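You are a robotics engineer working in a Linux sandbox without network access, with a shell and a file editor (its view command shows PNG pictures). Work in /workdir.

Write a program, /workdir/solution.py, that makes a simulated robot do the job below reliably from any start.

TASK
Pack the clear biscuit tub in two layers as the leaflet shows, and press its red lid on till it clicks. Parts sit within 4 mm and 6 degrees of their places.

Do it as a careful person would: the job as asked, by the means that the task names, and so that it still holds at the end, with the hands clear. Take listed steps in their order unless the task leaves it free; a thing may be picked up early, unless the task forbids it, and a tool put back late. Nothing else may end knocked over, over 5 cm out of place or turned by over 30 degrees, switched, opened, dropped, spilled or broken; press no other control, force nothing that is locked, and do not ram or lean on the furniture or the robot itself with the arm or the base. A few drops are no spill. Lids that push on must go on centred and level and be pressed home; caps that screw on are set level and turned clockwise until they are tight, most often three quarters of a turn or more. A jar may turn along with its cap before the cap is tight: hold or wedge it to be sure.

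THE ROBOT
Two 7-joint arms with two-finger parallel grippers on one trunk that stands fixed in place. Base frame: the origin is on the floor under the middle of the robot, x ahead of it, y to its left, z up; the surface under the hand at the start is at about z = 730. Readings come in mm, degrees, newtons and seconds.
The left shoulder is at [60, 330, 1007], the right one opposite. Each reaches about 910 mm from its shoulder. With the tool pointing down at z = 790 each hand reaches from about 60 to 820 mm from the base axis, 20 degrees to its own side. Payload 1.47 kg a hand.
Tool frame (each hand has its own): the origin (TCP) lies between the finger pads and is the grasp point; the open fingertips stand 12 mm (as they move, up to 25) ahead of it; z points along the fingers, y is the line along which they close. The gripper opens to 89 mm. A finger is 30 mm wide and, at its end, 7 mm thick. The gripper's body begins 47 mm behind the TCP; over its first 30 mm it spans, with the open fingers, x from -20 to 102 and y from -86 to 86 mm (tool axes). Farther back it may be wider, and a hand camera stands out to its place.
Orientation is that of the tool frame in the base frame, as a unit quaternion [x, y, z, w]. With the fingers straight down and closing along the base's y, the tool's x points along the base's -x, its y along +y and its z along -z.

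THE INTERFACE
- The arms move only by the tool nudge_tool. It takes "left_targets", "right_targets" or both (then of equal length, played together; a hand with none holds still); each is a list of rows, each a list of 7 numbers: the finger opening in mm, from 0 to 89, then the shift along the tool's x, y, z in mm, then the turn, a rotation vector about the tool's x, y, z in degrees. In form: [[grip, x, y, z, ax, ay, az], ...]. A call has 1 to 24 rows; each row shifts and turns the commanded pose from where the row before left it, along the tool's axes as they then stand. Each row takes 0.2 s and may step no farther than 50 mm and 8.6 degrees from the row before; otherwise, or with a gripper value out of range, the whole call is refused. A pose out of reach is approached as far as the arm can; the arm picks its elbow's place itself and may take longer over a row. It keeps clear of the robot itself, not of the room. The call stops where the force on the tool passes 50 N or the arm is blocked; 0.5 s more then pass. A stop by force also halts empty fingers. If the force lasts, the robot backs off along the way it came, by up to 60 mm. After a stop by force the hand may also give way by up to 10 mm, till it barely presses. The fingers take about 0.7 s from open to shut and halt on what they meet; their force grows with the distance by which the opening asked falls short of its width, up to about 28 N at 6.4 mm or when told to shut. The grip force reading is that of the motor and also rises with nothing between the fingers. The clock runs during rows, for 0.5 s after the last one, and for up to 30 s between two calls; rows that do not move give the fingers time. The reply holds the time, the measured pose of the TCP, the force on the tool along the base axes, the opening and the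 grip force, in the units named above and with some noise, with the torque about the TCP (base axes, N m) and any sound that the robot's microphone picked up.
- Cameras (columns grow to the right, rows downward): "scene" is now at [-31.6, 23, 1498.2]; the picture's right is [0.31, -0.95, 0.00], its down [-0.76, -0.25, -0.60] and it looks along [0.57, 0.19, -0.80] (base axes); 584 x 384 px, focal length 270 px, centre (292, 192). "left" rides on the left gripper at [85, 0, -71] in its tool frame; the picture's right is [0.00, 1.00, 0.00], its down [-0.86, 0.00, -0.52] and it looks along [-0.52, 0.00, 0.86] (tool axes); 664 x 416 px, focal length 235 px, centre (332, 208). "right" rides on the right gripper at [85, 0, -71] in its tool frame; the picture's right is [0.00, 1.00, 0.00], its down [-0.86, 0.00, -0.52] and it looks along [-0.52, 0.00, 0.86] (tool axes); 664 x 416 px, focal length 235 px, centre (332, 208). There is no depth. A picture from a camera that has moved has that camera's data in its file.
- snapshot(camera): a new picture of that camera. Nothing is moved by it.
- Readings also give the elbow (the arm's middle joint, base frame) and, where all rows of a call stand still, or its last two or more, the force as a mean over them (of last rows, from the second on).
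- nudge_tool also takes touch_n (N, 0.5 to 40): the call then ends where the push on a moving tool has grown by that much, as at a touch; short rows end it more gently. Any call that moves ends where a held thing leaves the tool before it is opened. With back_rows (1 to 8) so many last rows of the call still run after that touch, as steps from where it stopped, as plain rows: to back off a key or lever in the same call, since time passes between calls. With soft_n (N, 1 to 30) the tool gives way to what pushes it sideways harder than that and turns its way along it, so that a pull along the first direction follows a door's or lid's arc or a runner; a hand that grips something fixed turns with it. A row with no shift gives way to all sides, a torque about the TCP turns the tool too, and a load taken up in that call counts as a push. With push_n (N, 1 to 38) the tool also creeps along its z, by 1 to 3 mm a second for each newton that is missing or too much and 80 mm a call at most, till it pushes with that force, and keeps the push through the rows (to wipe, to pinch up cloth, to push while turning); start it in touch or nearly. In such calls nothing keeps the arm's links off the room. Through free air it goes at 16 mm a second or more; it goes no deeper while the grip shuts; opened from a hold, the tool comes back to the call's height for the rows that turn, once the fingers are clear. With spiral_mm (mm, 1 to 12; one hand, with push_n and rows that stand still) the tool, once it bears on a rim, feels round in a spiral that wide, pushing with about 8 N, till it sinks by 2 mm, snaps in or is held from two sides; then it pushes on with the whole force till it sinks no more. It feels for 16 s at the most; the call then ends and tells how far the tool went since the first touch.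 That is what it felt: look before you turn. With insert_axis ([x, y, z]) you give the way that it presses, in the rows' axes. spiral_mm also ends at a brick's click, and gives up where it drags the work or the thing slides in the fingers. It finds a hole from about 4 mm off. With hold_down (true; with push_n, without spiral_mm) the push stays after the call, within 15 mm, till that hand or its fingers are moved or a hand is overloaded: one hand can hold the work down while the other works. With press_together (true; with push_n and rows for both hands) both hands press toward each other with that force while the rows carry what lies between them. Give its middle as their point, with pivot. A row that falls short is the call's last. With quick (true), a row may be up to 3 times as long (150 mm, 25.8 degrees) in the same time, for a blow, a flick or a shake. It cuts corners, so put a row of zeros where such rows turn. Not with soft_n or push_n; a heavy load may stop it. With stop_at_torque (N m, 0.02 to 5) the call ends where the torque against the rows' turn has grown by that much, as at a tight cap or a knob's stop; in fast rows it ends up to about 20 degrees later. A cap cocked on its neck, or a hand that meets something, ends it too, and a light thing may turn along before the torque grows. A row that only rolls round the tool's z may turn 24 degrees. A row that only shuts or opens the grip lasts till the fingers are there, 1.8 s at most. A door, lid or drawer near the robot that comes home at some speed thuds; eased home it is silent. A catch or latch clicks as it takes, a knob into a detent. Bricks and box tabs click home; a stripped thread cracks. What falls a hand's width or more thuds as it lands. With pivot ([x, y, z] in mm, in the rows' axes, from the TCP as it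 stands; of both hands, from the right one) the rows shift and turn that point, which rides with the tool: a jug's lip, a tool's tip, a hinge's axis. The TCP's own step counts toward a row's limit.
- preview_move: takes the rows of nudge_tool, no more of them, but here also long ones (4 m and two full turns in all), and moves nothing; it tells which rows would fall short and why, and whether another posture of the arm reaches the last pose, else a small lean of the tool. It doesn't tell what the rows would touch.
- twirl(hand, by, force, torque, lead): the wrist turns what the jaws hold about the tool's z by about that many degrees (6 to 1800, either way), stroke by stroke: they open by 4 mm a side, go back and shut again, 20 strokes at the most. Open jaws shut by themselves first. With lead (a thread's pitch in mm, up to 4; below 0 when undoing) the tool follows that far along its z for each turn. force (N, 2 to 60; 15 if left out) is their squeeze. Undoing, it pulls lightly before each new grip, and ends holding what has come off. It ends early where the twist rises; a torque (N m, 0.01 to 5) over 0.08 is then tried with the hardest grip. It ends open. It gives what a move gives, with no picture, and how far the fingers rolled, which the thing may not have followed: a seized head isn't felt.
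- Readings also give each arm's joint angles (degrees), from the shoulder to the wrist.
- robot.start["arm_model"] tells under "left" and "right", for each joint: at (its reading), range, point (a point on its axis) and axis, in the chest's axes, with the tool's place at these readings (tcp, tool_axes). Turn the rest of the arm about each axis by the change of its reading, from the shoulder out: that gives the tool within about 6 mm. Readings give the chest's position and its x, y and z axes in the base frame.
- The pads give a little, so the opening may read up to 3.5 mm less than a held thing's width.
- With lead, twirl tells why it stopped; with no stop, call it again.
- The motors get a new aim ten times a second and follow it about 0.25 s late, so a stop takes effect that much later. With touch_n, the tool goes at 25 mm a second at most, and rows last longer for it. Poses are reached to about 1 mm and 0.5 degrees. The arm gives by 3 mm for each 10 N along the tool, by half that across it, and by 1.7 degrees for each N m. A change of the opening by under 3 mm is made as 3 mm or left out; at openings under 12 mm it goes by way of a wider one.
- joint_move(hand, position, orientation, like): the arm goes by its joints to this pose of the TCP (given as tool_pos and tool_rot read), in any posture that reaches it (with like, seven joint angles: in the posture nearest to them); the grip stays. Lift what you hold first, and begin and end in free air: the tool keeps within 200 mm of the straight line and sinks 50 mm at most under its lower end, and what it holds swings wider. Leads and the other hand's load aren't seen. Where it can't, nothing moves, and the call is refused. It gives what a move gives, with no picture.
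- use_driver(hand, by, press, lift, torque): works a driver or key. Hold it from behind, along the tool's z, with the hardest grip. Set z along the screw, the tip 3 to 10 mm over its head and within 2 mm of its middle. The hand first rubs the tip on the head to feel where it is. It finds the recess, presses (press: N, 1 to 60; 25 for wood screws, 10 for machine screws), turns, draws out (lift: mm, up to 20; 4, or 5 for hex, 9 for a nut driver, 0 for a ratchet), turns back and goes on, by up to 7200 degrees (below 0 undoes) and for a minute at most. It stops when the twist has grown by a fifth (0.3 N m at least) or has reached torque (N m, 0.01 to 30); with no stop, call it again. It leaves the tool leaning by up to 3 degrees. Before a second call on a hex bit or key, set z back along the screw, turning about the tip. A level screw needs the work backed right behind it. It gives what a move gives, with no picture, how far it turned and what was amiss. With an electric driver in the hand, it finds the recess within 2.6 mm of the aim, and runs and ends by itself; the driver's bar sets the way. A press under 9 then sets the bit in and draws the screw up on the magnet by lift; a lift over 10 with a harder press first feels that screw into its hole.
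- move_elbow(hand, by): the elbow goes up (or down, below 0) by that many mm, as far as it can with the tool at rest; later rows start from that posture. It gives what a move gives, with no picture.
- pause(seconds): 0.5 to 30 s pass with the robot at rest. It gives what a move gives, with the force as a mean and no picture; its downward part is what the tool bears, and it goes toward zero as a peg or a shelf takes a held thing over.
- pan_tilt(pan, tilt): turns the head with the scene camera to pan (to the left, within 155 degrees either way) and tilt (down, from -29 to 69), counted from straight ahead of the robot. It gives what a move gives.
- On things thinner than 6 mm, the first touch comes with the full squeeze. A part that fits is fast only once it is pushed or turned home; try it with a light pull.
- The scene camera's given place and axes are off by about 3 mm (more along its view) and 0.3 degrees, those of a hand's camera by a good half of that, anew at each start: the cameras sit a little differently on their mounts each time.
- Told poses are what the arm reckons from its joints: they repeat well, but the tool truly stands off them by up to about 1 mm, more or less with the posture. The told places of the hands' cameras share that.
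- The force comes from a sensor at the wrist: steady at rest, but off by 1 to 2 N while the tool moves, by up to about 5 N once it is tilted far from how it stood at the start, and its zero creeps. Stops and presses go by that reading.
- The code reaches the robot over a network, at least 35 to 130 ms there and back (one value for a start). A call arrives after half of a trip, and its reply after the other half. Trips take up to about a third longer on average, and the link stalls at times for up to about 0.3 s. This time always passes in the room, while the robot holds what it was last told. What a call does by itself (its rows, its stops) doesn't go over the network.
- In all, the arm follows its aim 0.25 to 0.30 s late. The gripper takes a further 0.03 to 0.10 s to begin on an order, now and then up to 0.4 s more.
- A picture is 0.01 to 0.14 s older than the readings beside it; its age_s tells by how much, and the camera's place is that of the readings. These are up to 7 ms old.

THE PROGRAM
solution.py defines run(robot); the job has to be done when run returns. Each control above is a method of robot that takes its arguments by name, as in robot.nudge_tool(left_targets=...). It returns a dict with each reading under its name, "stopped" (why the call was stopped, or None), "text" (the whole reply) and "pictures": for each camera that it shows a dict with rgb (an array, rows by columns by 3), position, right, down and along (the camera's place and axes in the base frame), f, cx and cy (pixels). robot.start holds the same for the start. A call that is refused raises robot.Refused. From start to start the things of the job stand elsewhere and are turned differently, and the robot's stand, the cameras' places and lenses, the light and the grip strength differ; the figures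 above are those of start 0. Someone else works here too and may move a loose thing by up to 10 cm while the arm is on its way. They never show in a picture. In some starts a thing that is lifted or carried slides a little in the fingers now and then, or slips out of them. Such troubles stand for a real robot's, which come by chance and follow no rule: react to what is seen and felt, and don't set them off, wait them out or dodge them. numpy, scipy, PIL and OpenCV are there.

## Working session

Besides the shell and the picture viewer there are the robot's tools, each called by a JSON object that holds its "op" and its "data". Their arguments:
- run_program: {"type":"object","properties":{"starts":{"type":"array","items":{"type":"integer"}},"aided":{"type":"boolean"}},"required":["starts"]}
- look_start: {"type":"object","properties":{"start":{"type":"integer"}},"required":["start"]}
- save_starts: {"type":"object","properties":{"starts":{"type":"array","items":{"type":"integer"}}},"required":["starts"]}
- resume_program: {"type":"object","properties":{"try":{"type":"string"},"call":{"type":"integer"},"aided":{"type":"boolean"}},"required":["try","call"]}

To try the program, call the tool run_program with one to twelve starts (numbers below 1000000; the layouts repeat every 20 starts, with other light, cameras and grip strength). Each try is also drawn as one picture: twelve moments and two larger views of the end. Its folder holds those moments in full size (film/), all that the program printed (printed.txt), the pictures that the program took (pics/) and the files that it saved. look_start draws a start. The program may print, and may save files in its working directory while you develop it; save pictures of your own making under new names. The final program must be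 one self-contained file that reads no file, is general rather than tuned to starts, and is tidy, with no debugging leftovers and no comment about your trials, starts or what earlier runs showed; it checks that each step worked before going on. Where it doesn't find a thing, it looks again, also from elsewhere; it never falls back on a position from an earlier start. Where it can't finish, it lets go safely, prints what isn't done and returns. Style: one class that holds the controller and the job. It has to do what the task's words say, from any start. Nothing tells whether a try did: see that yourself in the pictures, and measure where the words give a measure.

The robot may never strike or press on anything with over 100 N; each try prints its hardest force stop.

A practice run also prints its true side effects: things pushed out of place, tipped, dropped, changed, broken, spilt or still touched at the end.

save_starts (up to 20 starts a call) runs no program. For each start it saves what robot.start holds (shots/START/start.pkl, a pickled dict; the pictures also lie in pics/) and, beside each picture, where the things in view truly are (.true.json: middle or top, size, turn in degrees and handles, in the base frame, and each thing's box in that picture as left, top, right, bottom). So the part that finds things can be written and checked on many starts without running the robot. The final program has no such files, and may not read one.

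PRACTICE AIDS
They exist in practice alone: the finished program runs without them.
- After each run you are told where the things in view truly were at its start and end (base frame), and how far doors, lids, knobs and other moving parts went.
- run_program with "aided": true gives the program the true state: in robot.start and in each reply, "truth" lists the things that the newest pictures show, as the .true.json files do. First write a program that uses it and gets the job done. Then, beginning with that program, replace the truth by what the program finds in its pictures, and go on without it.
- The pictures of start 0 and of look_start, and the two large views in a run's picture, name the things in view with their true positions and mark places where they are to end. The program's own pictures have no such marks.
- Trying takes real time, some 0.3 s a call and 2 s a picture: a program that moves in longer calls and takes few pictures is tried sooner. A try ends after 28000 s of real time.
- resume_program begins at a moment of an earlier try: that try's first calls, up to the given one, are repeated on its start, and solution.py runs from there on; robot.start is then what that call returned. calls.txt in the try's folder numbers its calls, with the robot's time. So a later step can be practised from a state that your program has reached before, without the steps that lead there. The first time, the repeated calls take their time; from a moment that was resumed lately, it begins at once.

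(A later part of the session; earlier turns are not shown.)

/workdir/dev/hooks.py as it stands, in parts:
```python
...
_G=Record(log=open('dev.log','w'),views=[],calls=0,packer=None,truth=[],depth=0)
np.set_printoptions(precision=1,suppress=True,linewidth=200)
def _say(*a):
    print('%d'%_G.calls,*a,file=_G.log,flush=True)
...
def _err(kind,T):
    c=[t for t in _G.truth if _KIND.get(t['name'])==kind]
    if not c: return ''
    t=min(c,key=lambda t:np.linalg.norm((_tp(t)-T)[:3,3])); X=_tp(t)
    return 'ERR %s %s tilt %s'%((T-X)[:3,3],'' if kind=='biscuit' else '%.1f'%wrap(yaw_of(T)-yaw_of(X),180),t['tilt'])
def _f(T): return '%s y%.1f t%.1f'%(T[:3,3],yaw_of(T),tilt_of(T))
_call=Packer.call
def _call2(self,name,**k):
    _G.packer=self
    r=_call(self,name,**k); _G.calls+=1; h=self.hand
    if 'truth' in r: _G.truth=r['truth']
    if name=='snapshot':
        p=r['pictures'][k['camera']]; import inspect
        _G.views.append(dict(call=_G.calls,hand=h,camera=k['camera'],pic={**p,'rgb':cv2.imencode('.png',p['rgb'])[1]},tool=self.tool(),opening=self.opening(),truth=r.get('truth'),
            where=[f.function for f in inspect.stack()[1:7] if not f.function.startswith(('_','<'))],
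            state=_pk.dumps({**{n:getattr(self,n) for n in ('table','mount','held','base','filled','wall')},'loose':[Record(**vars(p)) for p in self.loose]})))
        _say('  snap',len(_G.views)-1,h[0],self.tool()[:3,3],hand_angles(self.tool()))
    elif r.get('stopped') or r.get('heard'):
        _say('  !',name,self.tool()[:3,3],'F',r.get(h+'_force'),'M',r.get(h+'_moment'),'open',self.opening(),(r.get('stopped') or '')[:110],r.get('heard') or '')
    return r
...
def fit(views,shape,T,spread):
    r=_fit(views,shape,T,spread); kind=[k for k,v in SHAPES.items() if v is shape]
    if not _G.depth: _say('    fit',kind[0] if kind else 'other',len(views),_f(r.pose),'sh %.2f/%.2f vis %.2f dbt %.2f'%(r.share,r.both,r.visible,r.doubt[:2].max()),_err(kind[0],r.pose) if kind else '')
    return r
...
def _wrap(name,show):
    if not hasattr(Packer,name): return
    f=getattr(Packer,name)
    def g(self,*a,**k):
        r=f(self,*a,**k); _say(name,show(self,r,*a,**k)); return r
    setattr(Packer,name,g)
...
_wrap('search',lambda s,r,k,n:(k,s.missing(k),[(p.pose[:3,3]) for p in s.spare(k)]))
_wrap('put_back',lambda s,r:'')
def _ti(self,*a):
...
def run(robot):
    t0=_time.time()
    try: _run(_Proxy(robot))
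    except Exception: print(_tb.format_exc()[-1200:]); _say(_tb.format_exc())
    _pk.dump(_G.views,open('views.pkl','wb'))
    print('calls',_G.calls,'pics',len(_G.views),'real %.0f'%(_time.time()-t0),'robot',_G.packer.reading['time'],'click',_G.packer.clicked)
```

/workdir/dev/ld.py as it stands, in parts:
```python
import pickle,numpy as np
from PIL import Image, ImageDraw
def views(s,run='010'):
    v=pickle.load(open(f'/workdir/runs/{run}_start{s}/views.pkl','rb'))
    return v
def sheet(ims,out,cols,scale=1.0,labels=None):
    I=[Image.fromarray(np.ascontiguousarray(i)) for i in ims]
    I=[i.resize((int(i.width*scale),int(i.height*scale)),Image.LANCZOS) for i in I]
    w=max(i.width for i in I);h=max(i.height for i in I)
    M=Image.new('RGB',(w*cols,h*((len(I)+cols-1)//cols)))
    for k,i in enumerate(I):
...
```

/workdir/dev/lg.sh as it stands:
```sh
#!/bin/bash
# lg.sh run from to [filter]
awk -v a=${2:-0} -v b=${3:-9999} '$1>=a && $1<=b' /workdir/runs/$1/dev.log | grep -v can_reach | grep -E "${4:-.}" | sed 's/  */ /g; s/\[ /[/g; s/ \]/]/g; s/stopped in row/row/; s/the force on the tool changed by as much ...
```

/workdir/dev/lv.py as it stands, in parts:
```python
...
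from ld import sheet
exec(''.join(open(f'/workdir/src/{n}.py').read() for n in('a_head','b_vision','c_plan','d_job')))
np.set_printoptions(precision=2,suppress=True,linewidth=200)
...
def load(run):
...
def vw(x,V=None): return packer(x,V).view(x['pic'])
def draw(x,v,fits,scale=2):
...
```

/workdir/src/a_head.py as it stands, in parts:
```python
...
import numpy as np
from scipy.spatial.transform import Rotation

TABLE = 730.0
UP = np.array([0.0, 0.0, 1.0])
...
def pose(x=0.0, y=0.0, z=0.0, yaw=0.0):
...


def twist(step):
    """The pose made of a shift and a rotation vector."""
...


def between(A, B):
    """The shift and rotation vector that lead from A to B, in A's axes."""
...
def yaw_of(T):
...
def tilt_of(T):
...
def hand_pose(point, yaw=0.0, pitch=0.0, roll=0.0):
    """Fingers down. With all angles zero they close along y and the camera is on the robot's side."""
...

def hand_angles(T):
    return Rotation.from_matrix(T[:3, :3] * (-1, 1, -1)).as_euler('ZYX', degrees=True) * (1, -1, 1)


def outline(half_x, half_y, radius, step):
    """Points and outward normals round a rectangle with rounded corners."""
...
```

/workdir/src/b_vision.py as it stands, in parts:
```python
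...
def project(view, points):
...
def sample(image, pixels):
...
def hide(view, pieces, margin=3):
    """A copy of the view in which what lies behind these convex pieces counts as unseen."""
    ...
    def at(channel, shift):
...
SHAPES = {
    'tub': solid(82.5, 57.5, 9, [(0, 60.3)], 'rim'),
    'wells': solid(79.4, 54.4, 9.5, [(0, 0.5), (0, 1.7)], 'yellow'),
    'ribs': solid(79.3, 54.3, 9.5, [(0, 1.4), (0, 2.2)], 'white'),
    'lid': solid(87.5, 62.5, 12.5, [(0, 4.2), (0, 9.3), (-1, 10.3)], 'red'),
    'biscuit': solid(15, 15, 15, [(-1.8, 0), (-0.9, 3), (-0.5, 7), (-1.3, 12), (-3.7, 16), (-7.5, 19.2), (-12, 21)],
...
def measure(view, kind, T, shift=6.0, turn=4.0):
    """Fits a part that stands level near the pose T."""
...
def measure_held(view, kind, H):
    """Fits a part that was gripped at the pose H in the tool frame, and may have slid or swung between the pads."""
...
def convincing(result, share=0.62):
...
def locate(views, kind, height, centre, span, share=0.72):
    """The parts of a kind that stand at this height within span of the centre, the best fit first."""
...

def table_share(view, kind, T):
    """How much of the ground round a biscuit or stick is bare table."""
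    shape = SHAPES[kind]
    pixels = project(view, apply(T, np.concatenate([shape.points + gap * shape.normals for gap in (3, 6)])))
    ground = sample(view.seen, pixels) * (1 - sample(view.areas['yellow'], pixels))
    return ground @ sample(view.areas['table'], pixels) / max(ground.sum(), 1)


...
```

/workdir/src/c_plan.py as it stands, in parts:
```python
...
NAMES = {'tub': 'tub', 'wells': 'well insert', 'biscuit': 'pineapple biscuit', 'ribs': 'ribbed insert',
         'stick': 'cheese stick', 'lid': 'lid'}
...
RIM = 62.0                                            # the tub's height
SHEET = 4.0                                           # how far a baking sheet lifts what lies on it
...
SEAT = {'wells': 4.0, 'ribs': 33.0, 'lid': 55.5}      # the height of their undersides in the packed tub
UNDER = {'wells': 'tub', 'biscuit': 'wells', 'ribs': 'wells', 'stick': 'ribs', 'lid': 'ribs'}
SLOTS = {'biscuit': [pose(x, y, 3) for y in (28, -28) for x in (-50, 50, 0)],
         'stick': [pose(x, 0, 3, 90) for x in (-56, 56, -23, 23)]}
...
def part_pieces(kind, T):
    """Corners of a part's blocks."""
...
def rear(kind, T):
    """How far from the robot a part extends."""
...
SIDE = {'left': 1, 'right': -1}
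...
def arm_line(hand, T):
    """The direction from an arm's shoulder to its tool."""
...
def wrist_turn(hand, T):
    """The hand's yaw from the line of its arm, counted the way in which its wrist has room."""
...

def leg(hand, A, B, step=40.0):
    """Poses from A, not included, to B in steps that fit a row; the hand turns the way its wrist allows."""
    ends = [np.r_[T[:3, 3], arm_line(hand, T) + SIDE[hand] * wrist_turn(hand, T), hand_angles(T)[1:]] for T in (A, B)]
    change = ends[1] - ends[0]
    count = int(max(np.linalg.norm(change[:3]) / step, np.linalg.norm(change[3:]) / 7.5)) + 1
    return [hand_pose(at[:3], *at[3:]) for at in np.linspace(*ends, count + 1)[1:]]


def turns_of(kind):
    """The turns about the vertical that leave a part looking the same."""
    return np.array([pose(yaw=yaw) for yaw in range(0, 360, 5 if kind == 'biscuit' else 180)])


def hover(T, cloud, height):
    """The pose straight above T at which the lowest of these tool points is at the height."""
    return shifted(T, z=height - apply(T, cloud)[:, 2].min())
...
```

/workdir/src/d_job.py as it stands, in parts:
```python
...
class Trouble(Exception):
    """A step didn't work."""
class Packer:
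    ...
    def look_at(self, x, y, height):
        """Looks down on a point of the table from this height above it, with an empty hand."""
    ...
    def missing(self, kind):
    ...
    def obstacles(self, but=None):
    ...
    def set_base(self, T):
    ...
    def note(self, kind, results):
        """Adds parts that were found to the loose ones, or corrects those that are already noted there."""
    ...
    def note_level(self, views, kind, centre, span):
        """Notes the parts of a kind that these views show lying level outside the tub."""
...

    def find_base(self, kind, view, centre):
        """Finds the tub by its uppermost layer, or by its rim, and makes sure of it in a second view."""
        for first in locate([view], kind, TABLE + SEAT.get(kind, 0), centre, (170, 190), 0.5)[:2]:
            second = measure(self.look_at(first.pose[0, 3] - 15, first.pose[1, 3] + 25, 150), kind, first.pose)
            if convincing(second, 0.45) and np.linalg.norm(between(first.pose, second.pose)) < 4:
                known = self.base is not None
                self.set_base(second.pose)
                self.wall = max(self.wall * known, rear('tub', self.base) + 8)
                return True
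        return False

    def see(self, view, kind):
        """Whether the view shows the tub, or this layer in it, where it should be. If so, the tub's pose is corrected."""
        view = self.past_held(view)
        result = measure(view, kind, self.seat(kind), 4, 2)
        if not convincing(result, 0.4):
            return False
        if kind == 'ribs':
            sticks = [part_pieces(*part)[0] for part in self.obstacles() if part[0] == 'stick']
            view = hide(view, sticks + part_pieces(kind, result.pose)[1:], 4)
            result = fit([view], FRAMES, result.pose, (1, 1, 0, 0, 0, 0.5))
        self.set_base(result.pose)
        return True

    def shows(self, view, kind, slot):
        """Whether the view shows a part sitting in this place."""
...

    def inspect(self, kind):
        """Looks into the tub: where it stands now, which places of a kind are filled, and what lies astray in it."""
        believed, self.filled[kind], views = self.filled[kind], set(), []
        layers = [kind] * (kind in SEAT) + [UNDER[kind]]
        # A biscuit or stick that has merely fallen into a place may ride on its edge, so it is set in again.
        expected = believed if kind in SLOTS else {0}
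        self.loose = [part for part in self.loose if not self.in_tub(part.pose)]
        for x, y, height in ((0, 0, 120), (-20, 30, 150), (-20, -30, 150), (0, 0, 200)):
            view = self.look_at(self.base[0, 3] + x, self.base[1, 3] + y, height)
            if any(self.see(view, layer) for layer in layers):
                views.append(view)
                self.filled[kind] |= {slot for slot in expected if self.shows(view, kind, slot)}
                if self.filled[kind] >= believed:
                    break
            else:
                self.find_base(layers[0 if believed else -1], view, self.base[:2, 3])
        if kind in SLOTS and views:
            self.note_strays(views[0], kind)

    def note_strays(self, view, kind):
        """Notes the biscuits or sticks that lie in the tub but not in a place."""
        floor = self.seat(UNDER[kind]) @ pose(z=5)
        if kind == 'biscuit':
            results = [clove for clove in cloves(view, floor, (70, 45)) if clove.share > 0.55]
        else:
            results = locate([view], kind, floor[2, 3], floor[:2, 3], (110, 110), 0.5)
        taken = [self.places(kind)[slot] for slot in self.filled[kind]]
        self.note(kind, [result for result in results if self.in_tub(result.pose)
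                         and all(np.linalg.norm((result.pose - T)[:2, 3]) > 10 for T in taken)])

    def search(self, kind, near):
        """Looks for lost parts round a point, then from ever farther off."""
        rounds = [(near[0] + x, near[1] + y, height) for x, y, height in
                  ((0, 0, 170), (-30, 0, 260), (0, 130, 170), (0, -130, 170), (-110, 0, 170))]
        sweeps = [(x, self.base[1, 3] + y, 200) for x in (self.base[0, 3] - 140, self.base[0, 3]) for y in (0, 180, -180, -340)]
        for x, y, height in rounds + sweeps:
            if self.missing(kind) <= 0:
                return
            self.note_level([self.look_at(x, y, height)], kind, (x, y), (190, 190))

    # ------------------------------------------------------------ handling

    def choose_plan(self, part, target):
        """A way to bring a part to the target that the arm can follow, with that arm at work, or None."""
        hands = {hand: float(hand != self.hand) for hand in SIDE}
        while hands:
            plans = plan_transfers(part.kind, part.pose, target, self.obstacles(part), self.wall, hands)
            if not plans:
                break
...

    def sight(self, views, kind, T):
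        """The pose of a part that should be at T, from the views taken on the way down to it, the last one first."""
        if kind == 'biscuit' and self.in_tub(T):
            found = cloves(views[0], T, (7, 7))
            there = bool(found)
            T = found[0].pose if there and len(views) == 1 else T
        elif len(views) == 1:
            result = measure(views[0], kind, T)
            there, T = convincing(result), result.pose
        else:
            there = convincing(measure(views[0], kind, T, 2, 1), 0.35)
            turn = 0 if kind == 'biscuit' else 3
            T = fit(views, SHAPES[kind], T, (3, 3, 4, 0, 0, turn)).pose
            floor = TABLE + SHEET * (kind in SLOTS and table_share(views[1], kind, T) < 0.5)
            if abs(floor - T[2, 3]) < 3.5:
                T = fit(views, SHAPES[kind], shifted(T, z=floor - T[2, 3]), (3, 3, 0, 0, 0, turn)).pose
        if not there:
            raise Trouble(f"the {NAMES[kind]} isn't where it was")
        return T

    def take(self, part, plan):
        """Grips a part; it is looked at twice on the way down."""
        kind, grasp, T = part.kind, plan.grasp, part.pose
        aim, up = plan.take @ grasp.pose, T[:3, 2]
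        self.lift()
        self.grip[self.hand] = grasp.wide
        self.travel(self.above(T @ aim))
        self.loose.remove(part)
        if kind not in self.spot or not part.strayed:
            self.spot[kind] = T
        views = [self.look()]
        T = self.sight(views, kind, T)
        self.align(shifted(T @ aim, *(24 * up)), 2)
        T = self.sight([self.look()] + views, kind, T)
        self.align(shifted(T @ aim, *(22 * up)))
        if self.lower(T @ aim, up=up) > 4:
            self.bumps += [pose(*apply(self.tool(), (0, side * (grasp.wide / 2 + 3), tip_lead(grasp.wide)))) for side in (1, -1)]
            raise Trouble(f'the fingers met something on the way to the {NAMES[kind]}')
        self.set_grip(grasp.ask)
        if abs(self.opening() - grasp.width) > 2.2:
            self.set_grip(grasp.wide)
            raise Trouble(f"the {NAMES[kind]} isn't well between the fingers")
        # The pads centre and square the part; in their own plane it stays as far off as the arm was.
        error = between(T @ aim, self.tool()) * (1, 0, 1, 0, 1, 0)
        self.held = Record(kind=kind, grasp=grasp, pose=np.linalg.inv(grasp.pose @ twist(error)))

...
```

```bash
cd /workdir && dev/lg.sh 024_start113 140 216 '==|TROUBLE|lower|shows|snap.*|fit stick 1' | grep -v 'snap [345]' | tail -32 | cut -c1-140; python3 - <<'E'
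exec(open('/workdir/dev/lv.py').read().split("if __name__")[0])
ims=[];lab=[]
for run,c,p in (('024_start111',112,(750.6,126.4,761)),('024_start102',73,(634.2,170.5,761)),('024_start125',68,(663.8,113.9,761)),('024_start113',215,None)):
    V=load(run); x=[x for x in V if x['call']<=c and 'inspect' in x['where']][-1]; v=vw(x); im=x['pic']['rgb'].copy()
    if p: cv2.circle(im,tuple(project(v,np.array(p)).astype(int).tolist()),7,(255,0,255),1)
    c0=project(v,x['state']['base'][:3,3]+(0,0,30)).astype(int)
    ims.append(cv2.resize(im[max(c0[1]-100,0):c0[1]+100,c0[0]-160:c0[0]+160][::-1,::-1],(640,400),interpolation=cv2.INTER_CUBIC)); lab.append(run)
sheet(ims,'/tmp/m.png',2,1,lab)
E
```

```text
170 lower h 0.4 xy [0.4 -1.] F [0.6, 0.4, 0.1] M [-0.05, 0.1, -0.01]
173 fit stick 1 [756.1 98.1 807.5] y4.3 t0.2 sh 0.56/0.38 vis 0.26 dbt 0.59 
174 lower h 0.6 xy [-0.4 -0.2] F [0.6, 0.0, -0.5] M [0.01, 0.08, 0.01]
175 lower h 0.2 xy [0.7 -0.2] F [0.4, 0.0, -0.4] M [0.01, 0.04, 0.0]
178 fit stick 1 [757.7 97.8 766.2] y2.8 t0.0 sh 0.86/0.54 vis 1.00 dbt 0.54 
178 shows ('stick', 1, True)
181 choose_plan == stick [592.1 145.8 733.9] left w58 take [100.2 -10. 0.] put [94.1 -10. 0.] cost 3.6 q [-49 35 70 106 -37 65 -145]
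183 fit stick 1 [592.2 146.1 734.1] y9.9 t0.0 sh 0.86/0.83 vis 1.00 dbt 0.28 
185 fit stick 1 [592.2 146.5 734.2] y10.1 t0.0 sh 0.72/0.66 vis 1.00 dbt 0.30 
187 lower h -0.4 xy [-0.3 -0.3] F [-0.1, -0.1, -0.4] M [0.01, -0.02, 0.02]
190 fit stick 1 [750.8 176.4 805.8] y3.7 t0.3 sh 0.61/0.14 vis 0.77 dbt 0.52 
191 lower h 0.8 xy [-0.3 0.] F [-0.2, 0.1, -0.5] M [-0.02, -0.04, 0.03]
196 lower h 0.8 xy [0.7 -0.2] F [-0.5, 0.2, 0.5] M [0.0, 0.0, 0.02]
199 fit stick 1 [750.7 176.1 766.] y4.2 t0.0 sh 0.95/0.94 vis 1.00 dbt 0.28 
199 shows ('stick', 2, True)
200 choose_plan == stick [598.1 99.1 733.8] left w58 take [91.2 -15. 0.] put [94.2 -15. 0.] cost 5.1 q [-9 62 38 55 -26 68 -66]
202 fit stick 1 [597.5 99.7 733.8] y0.9 t0.0 sh 0.93/0.91 vis 1.00 dbt 0.27 
204 fit stick 1 [598.1 99.8 733.9] y0.9 t0.0 sh 0.79/0.75 vis 1.00 dbt 0.26 
205 lower h 0.5 xy [0.1 0.2] F [-0.2, 0.2, -0.2] M [-0.02, -0.03, 0.03]
208 fit stick 1 [754.2 130.5 806.4] y4.8 t0.3 sh 0.99/0.14 vis 0.77 dbt 0.42 
209 lower h 0.0 xy [-0.2 0.4] F [-0.4, 0.1, -0.5] M [-0.02, -0.06, 0.05]
210 lower h -0.2 xy [0.1 -0.2] F [-0.5, 0.1, 0.2] M [-0.05, -0.02, 0.04]
213 fit stick 1 [753.8 130.1 766.1] y4.2 t0.0 sh 0.96/0.96 vis 1.00 dbt 0.23 
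213 shows ('stick', 3, True)
215 fit stick 1 [748.1 208.1 765.9] y4.3 t0.0 sh 0.70/0.65 vis 1.00 dbt 0.64 
215 shows ('stick', 0, True)
215 fit stick 1 [757. 97.4 766.] y3.3 t0.0 sh 1.00/1.00 vis 1.00 dbt 0.20 
215 shows ('stick', 1, True)
215 fit stick 1 [750.4 176.1 765.8] y4.1 t0.0 sh 0.74/0.67 vis 1.00 dbt 0.46 
215 shows ('stick', 2, True)
215 fit stick 1 [753.4 130.3 765.9] y4.2 t0.0 sh 0.96/0.96 vis 1.00 dbt 0.23 
215 shows ('stick', 3, True)
```

View /tmp/m.png

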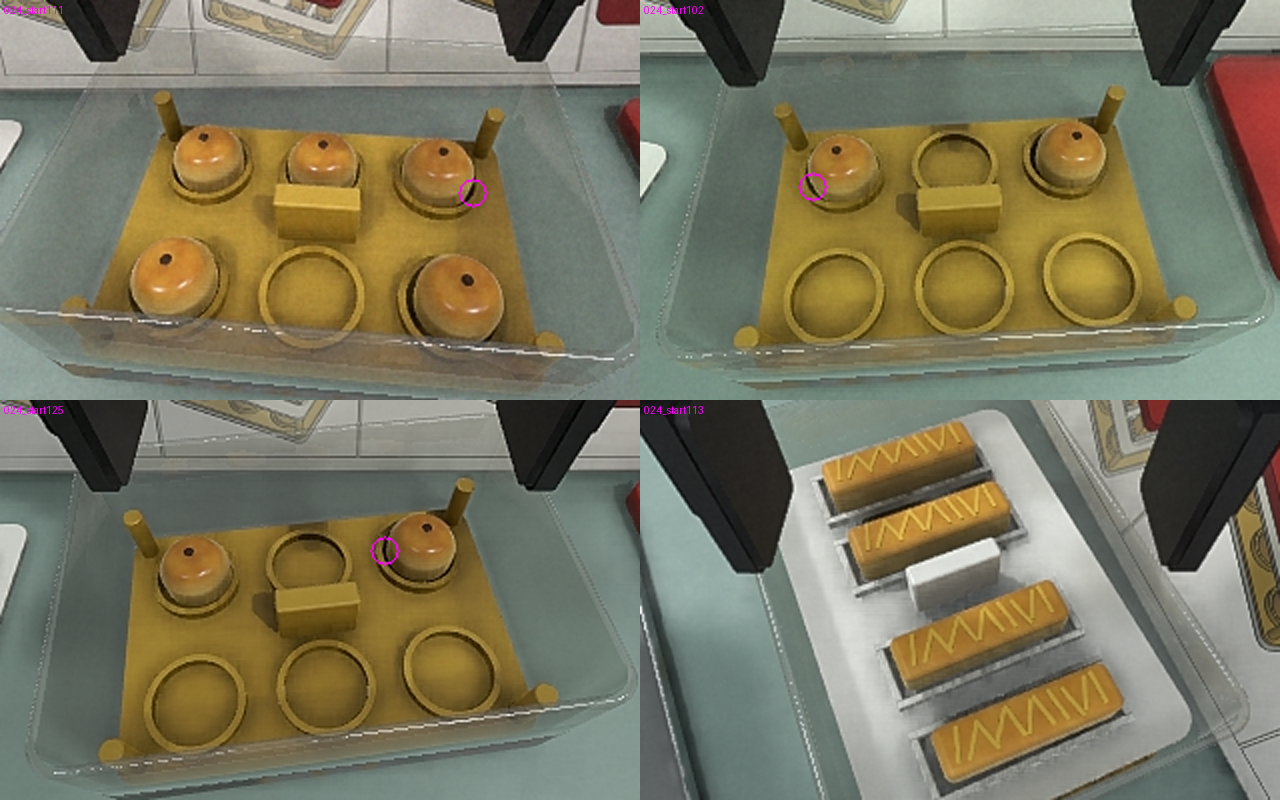

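```bash
cd /workdir && dev/lg.sh 024_start113 208 222 'snap|!|preview|==' | cut -c1-150; cat > dev/slides.py <<'E'
exec(open('/workdir/dev/lv.py').read().split("if __name__")[0])
from multiprocessing import Pool
def one(run):
    run=run.split('/')[-1]; out=[]
    try: V=pickle.load(open(f'/workdir/runs/{run}/views.pkl','rb'))
    except Exception: return []
    for x in V:
        if x['where'][2]!='aim': continue
        x['state']=pickle.loads(x['state']); h=x['state']['held']
        x['pic']['rgb']=cv2.imdecode(x['pic']['rgb'],1)
        v=vw(x); r=measure_held(v,h.kind,h.pose); d=between(h.grasp.pose,np.linalg.inv(r.pose)@v.tool) if abs(between(h.grasp.pose,np.linalg.inv(h.pose))[5])<20 else np.zeros(6)
        if np.linalg.norm(d[:3])>2.5 or np.linalg.norm(d[3:])>3 or r.share<0.5: out.append('%s c%d %s %s sh %.2f'%(run,x['call'],h.kind,d.round(1),r.share))
    return out
for o in Pool(2).map(one,sorted(sum((glob.glob('/workdir/runs/'+a) for a in sys.argv[1:]),[]))):
    for l in o: print(l)
E
python3 dev/slides.py '02[234]_*'
```

```text
208 snap 54 l [753.8 135.8 834.8] [94.5 -15.1 -0.1]
210 ! [753.7 135. 794.7] F [-0.5, 0.1, 0.2] M [-0.05, -0.02, 0.04] open 58.1 row 9 (left hand): touch
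213 snap 55 l [753.9 134.7 829.5] [94.2 -14.9 -0.]
215 snap 56 l [752.3 139.7 833.6] [70.9 -8.8 -0.2]
216 preview 6 left hand would fall short: row 1, 2 (row 1: the arm is stretched; short by 45.0 mm and 18.0 degrees; another posture of the arm reaches
217 preview 6 left hand would fall short: row 1 (row 1: the arm is stretched; short by 43.0 mm and 19.0 degrees; another posture of the arm reaches th
219 snap 57 l [749.9 141.9 837.1] [60.3 -6. -0.6]
220 preview 6 left hand would fall short: row 1 (row 1: the arm is stretched; short by 20.0 mm and 7.0 degrees; another posture of the arm reaches the
221 choose_plan == lid [758.3 -53.2 730.] left w60 take [-0.1 30. 0.] put [4.2 30. -0.] cost 7.5 q [8 76 31 19 -24 88 -102]
022_start11 c23 wells [-1.1  0.3 -6.   0.2  0.1  0.1] sh 0.81
022_start11 c42 biscuit [-0.1  0.1 -0.3  0.   0.  -0. ] sh 0.47
022_start11 c58 biscuit [-2.8 -0.  10.1 -0.   0.  -0. ] sh 0.01
022_start11 c73 biscuit [ 0.  -0.1  0.1 -0.  -0.   0. ] sh 0.45
022_start11 c104 biscuit [-0.   0.2  0.2  0.   0.  -0. ] sh 0.34
022_start11 c118 biscuit [-0.   0.  -0.2  0.  -0.  -0. ] sh 0.16
022_start11 c206 stick [ 0.7  0.  -2.9  0.   0.  -0. ] sh 1.00
022_start11 c239 lid [-3.6 -0.2 -3.5 -0.1 -0.2  0.1] sh 0.74
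022_start12 c40 biscuit [-0.2  0.1 -0.6  0.   0.  -0. ] sh 0.46
022_start12 c55 biscuit [-1.4  0.   5.2  0.   0.  -0. ] sh 0.00
022_start12 c70 biscuit [ 0.1  0.   0.7  0.   0.  -0. ] sh 0.37
022_start12 c84 biscuit [ 0.   1.1 -5.3  0.  -0.  -0. ] sh 0.23
022_start12 c101 biscuit [-0.   0.2 -0.1  0.   0.  -0. ] sh 0.25
022_start12 c118 biscuit [-0.6 -0.  -6.6 -0.  -0.   0. ] sh 0.19
022_start14 c58 biscuit [-0.1  0.1 -0.1 -0.   0.   0. ] sh 0.45
022_start14 c73 biscuit [-0.   0.1 -0.2  0.  -0.  -0. ] sh 0.50
022_start14 c86 biscuit [-0.6 -0.3  3.3 -0.   0.  -0. ] sh 0.22
022_start14 c117 biscuit [ 0.   0.  -6.4  0.  -0.   0. ] sh 0.14
022_start15 c43 biscuit [ 0.1 -0.   0.4  0.  -0.  -0. ] sh 0.47
022_start15 c103 biscuit [-0.4  0.2  2.2  0.   0.   0. ] sh 0.25
022_start15 c117 biscuit [ -0.9   0.1 -10.3   0.    0.   -0. ] sh 0.22
022_start15 c202 stick [ 0.1  0.  -2.8  0.   0.  -0.2] sh 0.61
022_start16 c41 biscuit [-0.1  0.  -0.4  0.   0.  -0. ] sh 0.50
022_start16 c56 biscuit [-0.6 -0.3  3.4 -0.   0.  -0. ] sh 0.19
022_start16 c73 biscuit [ 0.1  0.   0.5  0.  -0.  -0. ] sh 0.43
022_start16 c102 biscuit [ 0.6 -0.2 -2.2  0.  -0.   0. ] sh 0.08
022_start16 c117 biscuit [-0.6  0.  -6.6  0.  -0.  -0. ] sh 0.12
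022_start17 c23 wells [ 0.2  0.3 -7.1  0.4  0.1  0. ] sh 0.93
022_start17 c56 biscuit [ 0.1  0.1  0.4  0.   0.  -0. ] sh 0.35
022_start17 c85 biscuit [-0.9 -0.5  5.2 -0.   0.  -0. ] sh 0.24
022_start17 c99 biscuit [-0.6  0.2  3.5 -0.  -0.  -0. ] sh 0.16
022_start17 c113 biscuit [-0.4 -0.  -4.1 -0.  -0.   0. ] sh 0.22
022_start17 c216 lid [-1.9 -1.7 -0.5 -0.9  0.3  0.1] sh 0.73
023_start0 c110 biscuit [-1.1  0.4  5.2  0.  -0.2  0. ] sh 0.23
023_start0 c124 biscuit [ 0.4 -0.  -6.5 -0.  -0.3  0. ] sh 0.08
023_start0 c188 stick [-0.2  0.  -3.9  0.   0.2 -0.3] sh 1.00
023_start12 c41 biscuit [ 0.1  0.   0.1  0.  -0.  -0. ] sh 0.44
023_start12 c66 biscuit [-2.9  0.  10.  -0.   0.1  0. ] sh 0.00
023_start12 c81 biscuit [ 0.7 -0.   0.4 -0.  -0.4  0. ] sh 0.36
023_start12 c96 biscuit [ 0.3  1.3 -6.9  0.   0.3 -0. ] sh 0.26
023_start12 c114 biscuit [ 0.2  0.2  0.7  0.   0.1 -0. ] sh 0.25
023_start12 c131 biscuit [-0.1 -0.  -8.7 -0.  -0.2  0. ] sh 0.13
023_start14 c55 biscuit [-0.  -0.  -0.5 -0.  -0.1  0. ] sh 0.48
023_start14 c71 biscuit [-0.2  0.1 -0.7  0.  -0.  -0. ] sh 0.49
023_start14 c84 biscuit [-0.7 -0.2  3.3  0.  -0.1  0. ] sh 0.22
023_start14 c115 biscuit [-0.6  0.  -6.6  0.   0.1  0. ] sh 0.12
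023_start15 c100 biscuit [-0.4  0.2  1.9  0.   0.1  0. ] sh 0.19
023_start15 c114 biscuit [ -0.8   0.  -10.1   0.    0.1  -0. ] sh 0.28
023_start17 c54 biscuit [ 0.3  0.1  0.6 -0.  -0.1 -0. ] sh 0.36
023_start17 c82 biscuit [-1.2 -0.5  5.7 -0.  -0.7 -0. ] sh 0.21
023_start17 c97 biscuit [-0.9  0.5  3.1 -0.   0.3 -0. ] sh 0.19
023_start17 c113 biscuit [-0.4 -0.  -5.9  0.  -0.2 -0. ] sh 0.17
023_start17 c167 stick [ 0.  -0.  -2.8 -0.   0.3  0. ] sh 0.98
023_start18 c83 biscuit [-0.6 -0.3  4.   0.  -0.4  0. ] sh 0.27
023_start18 c97 biscuit [-0.4  0.3  3.   0.  -0.   0. ] sh 0.21
023_start18 c111 biscuit [ -1.5  -0.  -10.3  -0.    0.1   0. ] sh 0.11
023_start3 c39 biscuit [-0.5  0.   0.   0.   0.5 -0. ] sh 0.45
023_start3 c53 biscuit [-0.1  0.1  1.   0.  -0.1 -0. ] sh 0.43
023_start3 c68 biscuit [ 0.2  0.1  0.5  0.  -0.3 -0. ] sh 0.41
023_start3 c99 biscuit [-1.8  0.5  6.9 -0.  -0.2 -0. ] sh 0.15
023_start3 c113 biscuit [-1.3 -0.  -9.3 -0.   0.   0. ] sh 0.11
023_start8 c56 biscuit [-0.6 -0.2  2.1  0.   0.1  0. ] sh 0.20
023_start8 c84 biscuit [ 1.1  0.3  4.7 -0.   0.2  0. ] sh 0.49
023_start8 c99 biscuit [-1.2  0.3  3.2  0.   0.1  0. ] sh 0.22
023_start8 c119 biscuit [ 0.1 -0.  -7.  -0.  -0.1  0. ] sh 0.10
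024_start101 c42 biscuit [-0.1  0.   0.1  0.   0.1 -0. ] sh 0.50
024_start101 c88 biscuit [-0.8 -0.4  4.5 -0.   0.3 -0. ] sh 0.26
024_start101 c102 biscuit [-1.4  0.4  4.2 -0.   0.1 -0. ] sh 0.19
024_start101 c120 biscuit [-0.3  0.  -8.2  0.   0.1  0. ] sh 0.16
024_start102 c96 biscuit [ 0.1 -0.1  1.1  0.  -0.1  0. ] sh 0.30
024_start102 c113 biscuit [-0.3  0.3  3.3 -0.  -0.3 -0. ] sh 0.19
024_start102 c146 biscuit [ 0.2  0.   1.3  0.  -0.   0. ] sh 0.33
024_start104 c52 biscuit [ 0.5 -0.  -0.2 -0.  -0.2 -0. ] sh 0.45
024_start104 c87 biscuit [-1.4 -0.2  5.1  0.   0.3  0. ] sh 0.35
024_start104 c101 biscuit [-0.6  0.3  3.8 -0.   0.2 -0. ] sh 0.21
024_start104 c116 biscuit [ 0.6  0.1  0.2  0.  -0.   0. ] sh 0.40
024_start106 c53 biscuit [-0.2  0.1  0.8 -0.  -0.3  0. ] sh 0.48
024_start106 c67 biscuit [-0.   0.1 -0.3  0.  -0.  -0. ] sh 0.48
024_start106 c82 biscuit [-0.2 -0.3  3.3  0.  -0.1  0. ] sh 0.19
024_start106 c98 biscuit [-2.6  1.  10.7  0.  -0.2  0. ] sh 0.18
024_start106 c113 biscuit [ 0.1  0.   0.9  0.   0.  -0. ] sh 0.23
024_start107 c98 biscuit [-1.1  0.5  5.1 -0.   0.1 -0. ] sh 0.19
024_start107 c112 biscuit [-0.3 -0.  -0.  -0.   0.1  0. ] sh 0.09
024_start109 c41 biscuit [-0.1  0.1 -0.2  0.  -0.2 -0. ] sh 0.42
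024_start109 c102 biscuit [-0.3  0.3  3.7  0.   0.5  0. ] sh 0.19
024_start109 c118 biscuit [-0.1  0.   0.9 -0.  -0.   0. ] sh 0.29
024_start111 c41 biscuit [ 0.7  0.1  0.5  0.  -0.1 -0. ] sh 0.42
024_start111 c55 biscuit [-2.7 -0.   6.7 -0.  -0.3 -0. ] sh 0.05
024_start111 c70 biscuit [ 0.2 -0.1  0.1 -0.  -0.2  0. ] sh 0.46
024_start111 c99 biscuit [-0.2  0.3  1.4  0.  -0.  -0. ] sh 0.32
024_start113 c45 biscuit [ 0.6  0.   0.7  0.  -0.1 -0. ] sh 0.33
024_start113 c60 biscuit [ 0.1  0.1  0.5  0.   0.4 -0. ] sh 0.41
024_start113 c74 biscuit [-0.3  0.   0.1 -0.   0.2  0. ] sh 0.40
024_start113 c88 biscuit [ -0.2   2.4 -11.4   0.    0.2  -0. ] sh 0.25
024_start113 c102 biscuit [-0.   0.2  0.8  0.  -0.3 -0. ] sh 0.22
024_start113 c117 biscuit [-0.6  0.  -6.4  0.  -0.1 -0. ] sh 0.13
024_start116 c54 biscuit [-0.4 -0.2  2.6 -0.   0.  -0. ] sh 0.20
024_start116 c70 biscuit [-0.2 -0.  -0.7  0.   0.5 -0. ] sh 0.44
024_start116 c102 biscuit [-2.3  0.9 10.   0.   0.1  0. ] sh 0.18
024_start116 c117 biscuit [-0.2  0.  -4.7  0.   0.1 -0. ] sh 0.12
024_start119 c83 biscuit [-1.3 -0.4  5.4  0.  -0.1  0. ] sh 0.20
024_start119 c98 biscuit [ 0.9 -0.1  3.5  0.  -0.1 -0. ] sh 0.50
024_start119 c111 biscuit [-0.5 -0.1 -8.  -0.  -0.  -0. ] sh 0.15
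024_start125 c132 biscuit [-0.9  0.3  3.8 -0.   0.2 -0. ] sh 0.22
024_start125 c146 biscuit [ 0.2  0.   0.4  0.  -0.   0. ] sh 0.31
```

```bash
cd /workdir && python3 - <<'E'
exec(open('/workdir/dev/lv.py').read().split("if __name__")[0])
V=load('024_start110'); ims=[];lab=[]
for c in (23,27,45,47):
    x=[x for x in V if x['call']==c][0]; v=vw(x); r=measure(v,'tub',pose(748,-15,730,89),2,1); print(c,r.share,r.both,r.visible,r.pose[:2,3],v.camera[:3,3])
    c0=project(v,np.array([748,-15,770.])); im=draw(x,v,[r],2)[::-1,::-1]; c0=(c0*2).astype(int)
    ims.append(im[max(c0[1]-200,0):c0[1]+200,c0[0]-330:c0[0]+330][::-1,::-1]); lab.append(c)
sheet(ims,'/tmp/m.png',2,1,lab)
E
```

```text
23 0.5418058478313944 0.17683926516597567 1.0 [747.5 -15.6] [625.32   5.42 916.48]
27 0.5944173647009808 0.2214441265016241 1.0 [747.49 -15.29] [624.87   6.83 917.06]
45 0.6914889894682785 0.0882634217317204 1.0 [748.36 -12.48] [644.79 -15.58 885.81]
47 0.652884524801503 0.30614197214187217 1.0 [748.56 -13.09] [599.49   9.91 915.06]
```

View /tmp/m.png

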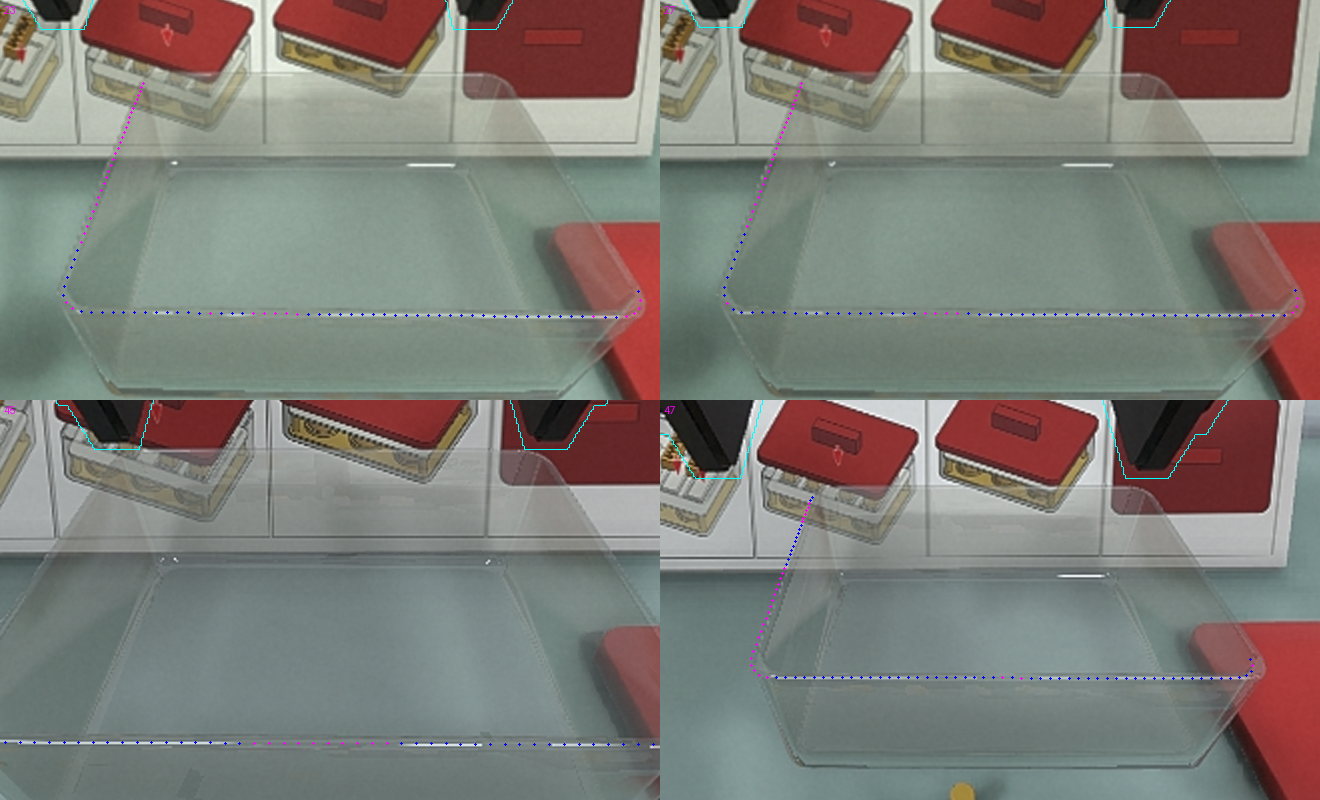

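```bash
cd /workdir && python3 -c "import scipy;print(scipy.__version__)" && python3 - <<'E'
def edit(path,*pairs):
    s=open(path).read()
    for a,b in pairs:
        assert s.count(a)==1,a
        s=s.replace(a,b)
    open(path,'w').write(s)
open('/workdir/dev/ed.py','w').write('''def edit(path,*pairs):
    s=open('/workdir/src/'+path+'.py').read()
    for a,b in pairs:
        assert s.count(a)==1,(s.count(a),a)
        s=s.replace(a,b)
    open('/workdir/src/'+path+'.py','w').write(s)
def cut(path,start,end,new):
    s=open('/workdir/src/'+path+'.py').read()
    assert s.count(start)==1,start
    a=s.index(start); b=s.index(end,a+1) if end else len(s)
    open('/workdir/src/'+path+'.py','w').write(s[:a]+new+s[b:])
''')
E
python3 - <<'E'
exec(open('/workdir/dev/ed.py').read())
cut('c_plan','def leg(','def turns_of','''def leg(hand, A, B, step=40.0):
    """Poses from A, not included, to B in steps that fit a row.

    The hand turns the way its wrist allows, and its lean changes directly, so the way is in reach if the ends are.
    """
    ends = []
    for T in (A, B):
        yaw = arm_line(hand, T) + SIDE[hand] * wrist_turn(hand, T)
        ends.append(np.r_[between(np.eye(4), T @ np.linalg.inv(hand_pose((0, 0, 0), yaw))), yaw])
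    change = ends[1] - ends[0]
    count = int(max(np.linalg.norm(change[:3]) / step, np.linalg.norm(change[3:]) / 7.0)) + 1
    return [twist(at[:6]) @ hand_pose((0, 0, 0), at[6]) for at in np.linspace(*ends, count + 1)[1:]]


''')
edit('a_head',('''def hand_angles(T):
    return Rotation.from_matrix(T[:3, :3] * (-1, 1, -1)).as_euler('ZYX', degrees=True) * (1, -1, 1)


''',''),('from scipy.spatial','from scipy.optimize import differential_evolution\nfrom scipy.spatial'))
s=open('/workdir/dev/hooks.py').read()
s=s.replace("def _say(","def hand_angles(T):\n    return Rotation.from_matrix(T[:3, :3] * (-1, 1, -1)).as_euler('ZYX', degrees=True) * (1, -1, 1)\ndef _say(",1)
open('/workdir/dev/hooks.py','w').write(s)
edit('b_vision',('''def table_share(''','''def locate_fallen(views, kind, centre):
    """A part that may lie aslant on other things near the centre, from its patch of colour as seen from several sides."""
    shape = SHAPES[kind]
    rim, normals = (layer[::max(len(shape.points) // 40, 1)] for layer in (shape.points, shape.normals))
    rim = rim + UP * shape.profile[:, 1].mean()
    points = np.concatenate([rim * (0.5, 0.5, 1), rim - 3 * normals, rim + (5 if kind in SEAT else 8) * normals])
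    weights = np.repeat([0.5, 0.5, -1], len(rim)) / len(rim) / len(views)
    patches = [cv2.GaussianBlur((2.0 * view.areas[shape.channel] - 1) * view.seen, (0, 0), 1.5).astype(np.float32)
               for view in views]

    def poses(trials):
        return np.array([twist(np.r_[trial[:5], 0]) @ pose(yaw=trial[5]) for trial in trials])

    def misfit(trials):
        T = poses(trials.T)
        placed = points @ np.swapaxes(T[:, :3, :3], 1, 2) + T[:, None, :3, 3]
        return -sum(sample(patch, project(view, placed)) @ weights for view, patch in zip(views, patches))

    bounds = [(c - 150, c + 150) for c in centre] + [(TABLE - 2, TABLE + RIM + 10), (-40, 40), (-40, 40), (-120, 120)]
    best = differential_evolution(misfit, bounds, popsize=25, maxiter=120, tol=0.002, seed=1, polish=False,
                                  vectorized=True, updating='deferred')
    result = fit(views, shape, poses([best.x])[0], (4, 4, 4, 3, 3, 3))
    result = fit(views, shape, result.pose, (2, 2, 2, 2, 2, 2))
    result.patch = -best.fun
    return result


def table_share('''))
E
python3 - <<'E'
exec(open('/workdir/dev/lv.py').read().split("if __name__")[0])
import time
V=load('024_start110')
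for cs in ((21,25,31),(37,39,25),(37,39,35)):
    X=[x for x in V if x['call'] in cs]; t=time.time()
    r=locate_fallen([vw(x) for x in X],'wells',(662,72)); print(r.pose[:3,3],yaw_of(r.pose),tilt_of(r.pose),r.share,r.both,r.patch,time.time()-t)
    for k in ('ribs','lid'):
        r=locate_fallen([vw(x) for x in X],k,(662,150 if k=='ribs' else -100)); print('   ',k,r.pose[:3,3],yaw_of(r.pose),tilt_of(r.pose),r.share,r.both,r.patch)
E
```

```text
1.16.1
[612.24  67.64 734.58] -84.73331873770445 4.818054829863432 0.9544745073631895 0.9455547947639553 1.7074105379535025 0.5113749504089355
    ribs [693.48 251.8  729.79] 91.32394779368201 0.13599392649023131 1.0 1.0 1.5629111384275323
    lid [ 697.08 -204.34  727.73] 89.95715037324557 1.3398809857279232 0.8770102441838358 0.6677892256534865 1.4396671630967988
[612.14  67.71 734.32] 95.25024464490659 4.637381378060919 0.9489492365226891 0.9124244270562453 1.8907870728183873 0.4092090129852295
    ribs [693.55 251.76 729.62] -88.66209804320897 0.11530021190696188 1.0 1.0 1.8034863429087582
    lid [ 696.3  -202.54  729.97] -90.04603941588549 0.5419237872962157 0.8593019500492126 0.6610051816244249 1.5928525519747363
[612.08  67.67 734.24] -84.78885948834932 4.117710067656849 0.9407944772757736 0.8978994613139888 1.4356029603804927 0.43564772605895996
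    ribs [693.36 251.62 729.96] -88.75554829579832 0.18026775164441364 1.0 1.0 1.5324424442213775
    lid [ 697.31 -207.3   727.73] 90.30978626427097 1.075235285377278 0.8860806435032895 0.763966938356326 1.5275426757661308
```

```bash
cd /workdir && python3 - <<'E'
exec(open('/workdir/dev/ed.py').read())
cut('d_job','    def find_base(','    def see(','''    def find_base(self, kind, view, centre):
        """Finds the tub by its uppermost layer, or by its rim, and makes sure of it in a second view."""
        for first in locate([view], kind, TABLE + SEAT.get(kind, 0), centre, (170, 190), 0.5)[:2]:
            closer = self.look_at(first.pose[0, 3] - 15, first.pose[1, 3] + 25, 150)
            second = measure(closer, kind, first.pose)
            if second.share > 0.45 and np.linalg.norm(between(first.pose, second.pose)) < 4:
                known = self.base is not None
                self.set_base(fit([view, closer], SHAPES[kind], second.pose, (2, 2, 0, 0, 0, 1)).pose)
                self.wall = max(self.wall * known, rear('tub', self.base) + 8)
                return True
        return False

''')
edit('d_job',("""        if not convincing(result, 0.4):
            return False
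""","""        if not convincing(result, 0.4):
            # Close before the leaflet only the tub's near rim shows, which is too little to correct its pose.
            return kind == 'tub' and result.share > 0.5
"""))
cut('d_job','    def inspect(','    # ------------------------------------------------------------ handling','''    def inspect(self, kind):
        """Looks into the tub: where it stands now, and which of the parts of a kind that were set in are there."""
        believed, self.filled[kind] = self.filled[kind], set()
        layer = kind if kind in SEAT and believed else UNDER[kind]
        for x, y, height in ((0, 0, 120), (-20, 30, 150), (-20, -30, 150), (0, 0, 200)):
            view = self.look_at(self.base[0, 3] + x, self.base[1, 3] + y, height)
            if self.see(view, layer):
                self.filled[kind] |= {slot for slot in believed if self.shows(view, kind, slot)}
                if self.filled[kind] == believed:
                    return
            else:
                self.find_base(layer, view, self.base[:2, 3])

    def note_fallen(self, views, kind, centre):
        """Notes a part that has fallen near the centre, however it lies."""
        alike = [piece for part in self.obstacles() if part[0] == kind for piece in part_pieces(*part)]
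        result = locate_fallen([hide(view, alike) for view in views], kind, centre)
        if result.patch > 1.0 and result.share > 0.4:
            self.note(kind, [result])

    def search(self, kind, near):
        """Looks for lost parts from three sides: round a point, then round the tub, then farther off."""
        for centre in [near] + [self.base[:2, 3] + step for step in ((0, 0), (-150, 0), (-80, -240), (-80, 240))]:
            views = []
            for x, y, height in ((0, 0, 170), (-30, 90, 200), (-30, -90, 200)):
                if self.missing(kind) <= 0:
                    return
                views.append(self.look_at(centre[0] + x, centre[1] + y, height))
                if kind in SLOTS:
                    self.note_level(views[-1:], kind, centre, (190, 190))
            if self.missing(kind) > 0:
                self.note_fallen(views, kind, centre)

''')
cut('d_job','    def sight(','    def take(','''    def sight(self, views, kind, T):
        """The pose of a part that should be at T, from the views taken on the way down to it, the last one first."""
        turn = 0 if kind == 'biscuit' else 3
        if len(views) == 1:
            result = measure(views[0], kind, T)
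            there, T = convincing(result, 0.45), result.pose
        else:
            there = convincing(measure(views[0], kind, T, 2, 1), 0.35)
            lean = 2 * (tilt_of(T) > 0)
            T = fit(views, SHAPES[kind], T, (3, 3, 4, lean, lean, turn)).pose
            floor = TABLE + SHEET * (kind in SLOTS and table_share(views[1], kind, T) < 0.5)
            if abs(floor - T[2, 3]) < 3.5 and tilt_of(T) < 1.5:
                T = fit(views, SHAPES[kind], pose(*T[:2, 3], floor, yaw_of(T)), (3, 3, 0, 0, 0, turn)).pose
        if not there:
            raise Trouble(f"the {NAMES[kind]} isn't where it was")
        return T

''')
edit('d_job',("lean = 2 * (tilt_of(T) > 0)","lean = 2 * (tilt_of(T) > 0.1)"))
s=open('/workdir/dev/hooks.py').read()
s=s.replace("""    r=_call(self,name,**k); _G.calls+=1""","""    if name=='nudge_tool' and _G.drop and self.held and _G.fresh and _G.drop[0]==self.held.kind:
        _G.fresh=False; _G.skip-=1
        if _G.skip<0:
            rows=k[self.hand+'_targets']; i=int(_G.rng.uniform(*_FRAC)*(len(rows)-3)); _G.drop.pop(0); _G.skip=_G.rng.integers(0,{'biscuit':6,'stick':4}.get((_G.drop or [0])[0],1))
            for row in rows[i:i+2]: row[0]=self.held.grasp.width+8
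            k[self.hand+'_targets']=rows[:i+2]+[[rows[-1][0],0,0,0,0,0,0]]*4; _say('DROP',self.held.kind,i,len(rows))
    if not self.held: _G.fresh=True
    if len(_G.views)>_LIMIT: raise RuntimeError('limit')
    r=_call(self,name,**k); _G.calls+=1""")
s=s.replace("    t0=_time.time()\n","""    t0=_time.time(); _G.rng=np.random.default_rng(int(abs(robot.start['left_tool_pos'][0]*10+robot.start['right_tool_pos'][1]*1000))+_SEED)
    _G.drop=list(_DROPS[_G.rng.integers(len(_DROPS))]); _G.skip=_G.rng.integers(0,{'biscuit':6,'stick':4}.get((_G.drop or [0])[0],1)); _G.fresh=True
""")
s=s.replace("_wrap('put_back'","""_lf=locate_fallen
def locate_fallen(views,kind,c):
    _G.depth+=1; r=_lf(views,kind,c); _G.depth-=1
    _say('  fallen',kind,_f(r.pose),'patch %.2f sh %.2f/%.2f'%(r.patch,r.share,r.both),_err(kind,r.pose)); return r
_wrap('put_back'""")
s=s.replace("except Exception: print(_tb.format_exc()[-1200:])","except Exception: print(_tb.format_exc()[-500:] if len(_G.views)<=_LIMIT else 'limit')")
open('/workdir/dev/hooks.py','w').write(s)
E
cat > build.sh <<'E'
#!/bin/bash
# build.sh final | build.sh [drops [frac [seed [limit]]]]
cd /workdir; cat src/a_head.py src/b_vision.py src/c_plan.py src/d_job.py > solution.py
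if [ "$1" != final ]; then printf '\n_DROPS=%s\n_FRAC=%s\n_SEED=%s\n_LIMIT=%s\n' "${1:-[[]]}" "${2:-(0.15,1)}" "${3:-0}" "${4:-400}" >> solution.py; cat dev/hooks.py >> solution.py; fi
python3 -m py_compile solution.py && wc -l solution.py
E
./build.sh "[['wells','biscuit','ribs','stick','lid']]" "(0.3,1)" 0 150
```

```text
1380 solution.py
```

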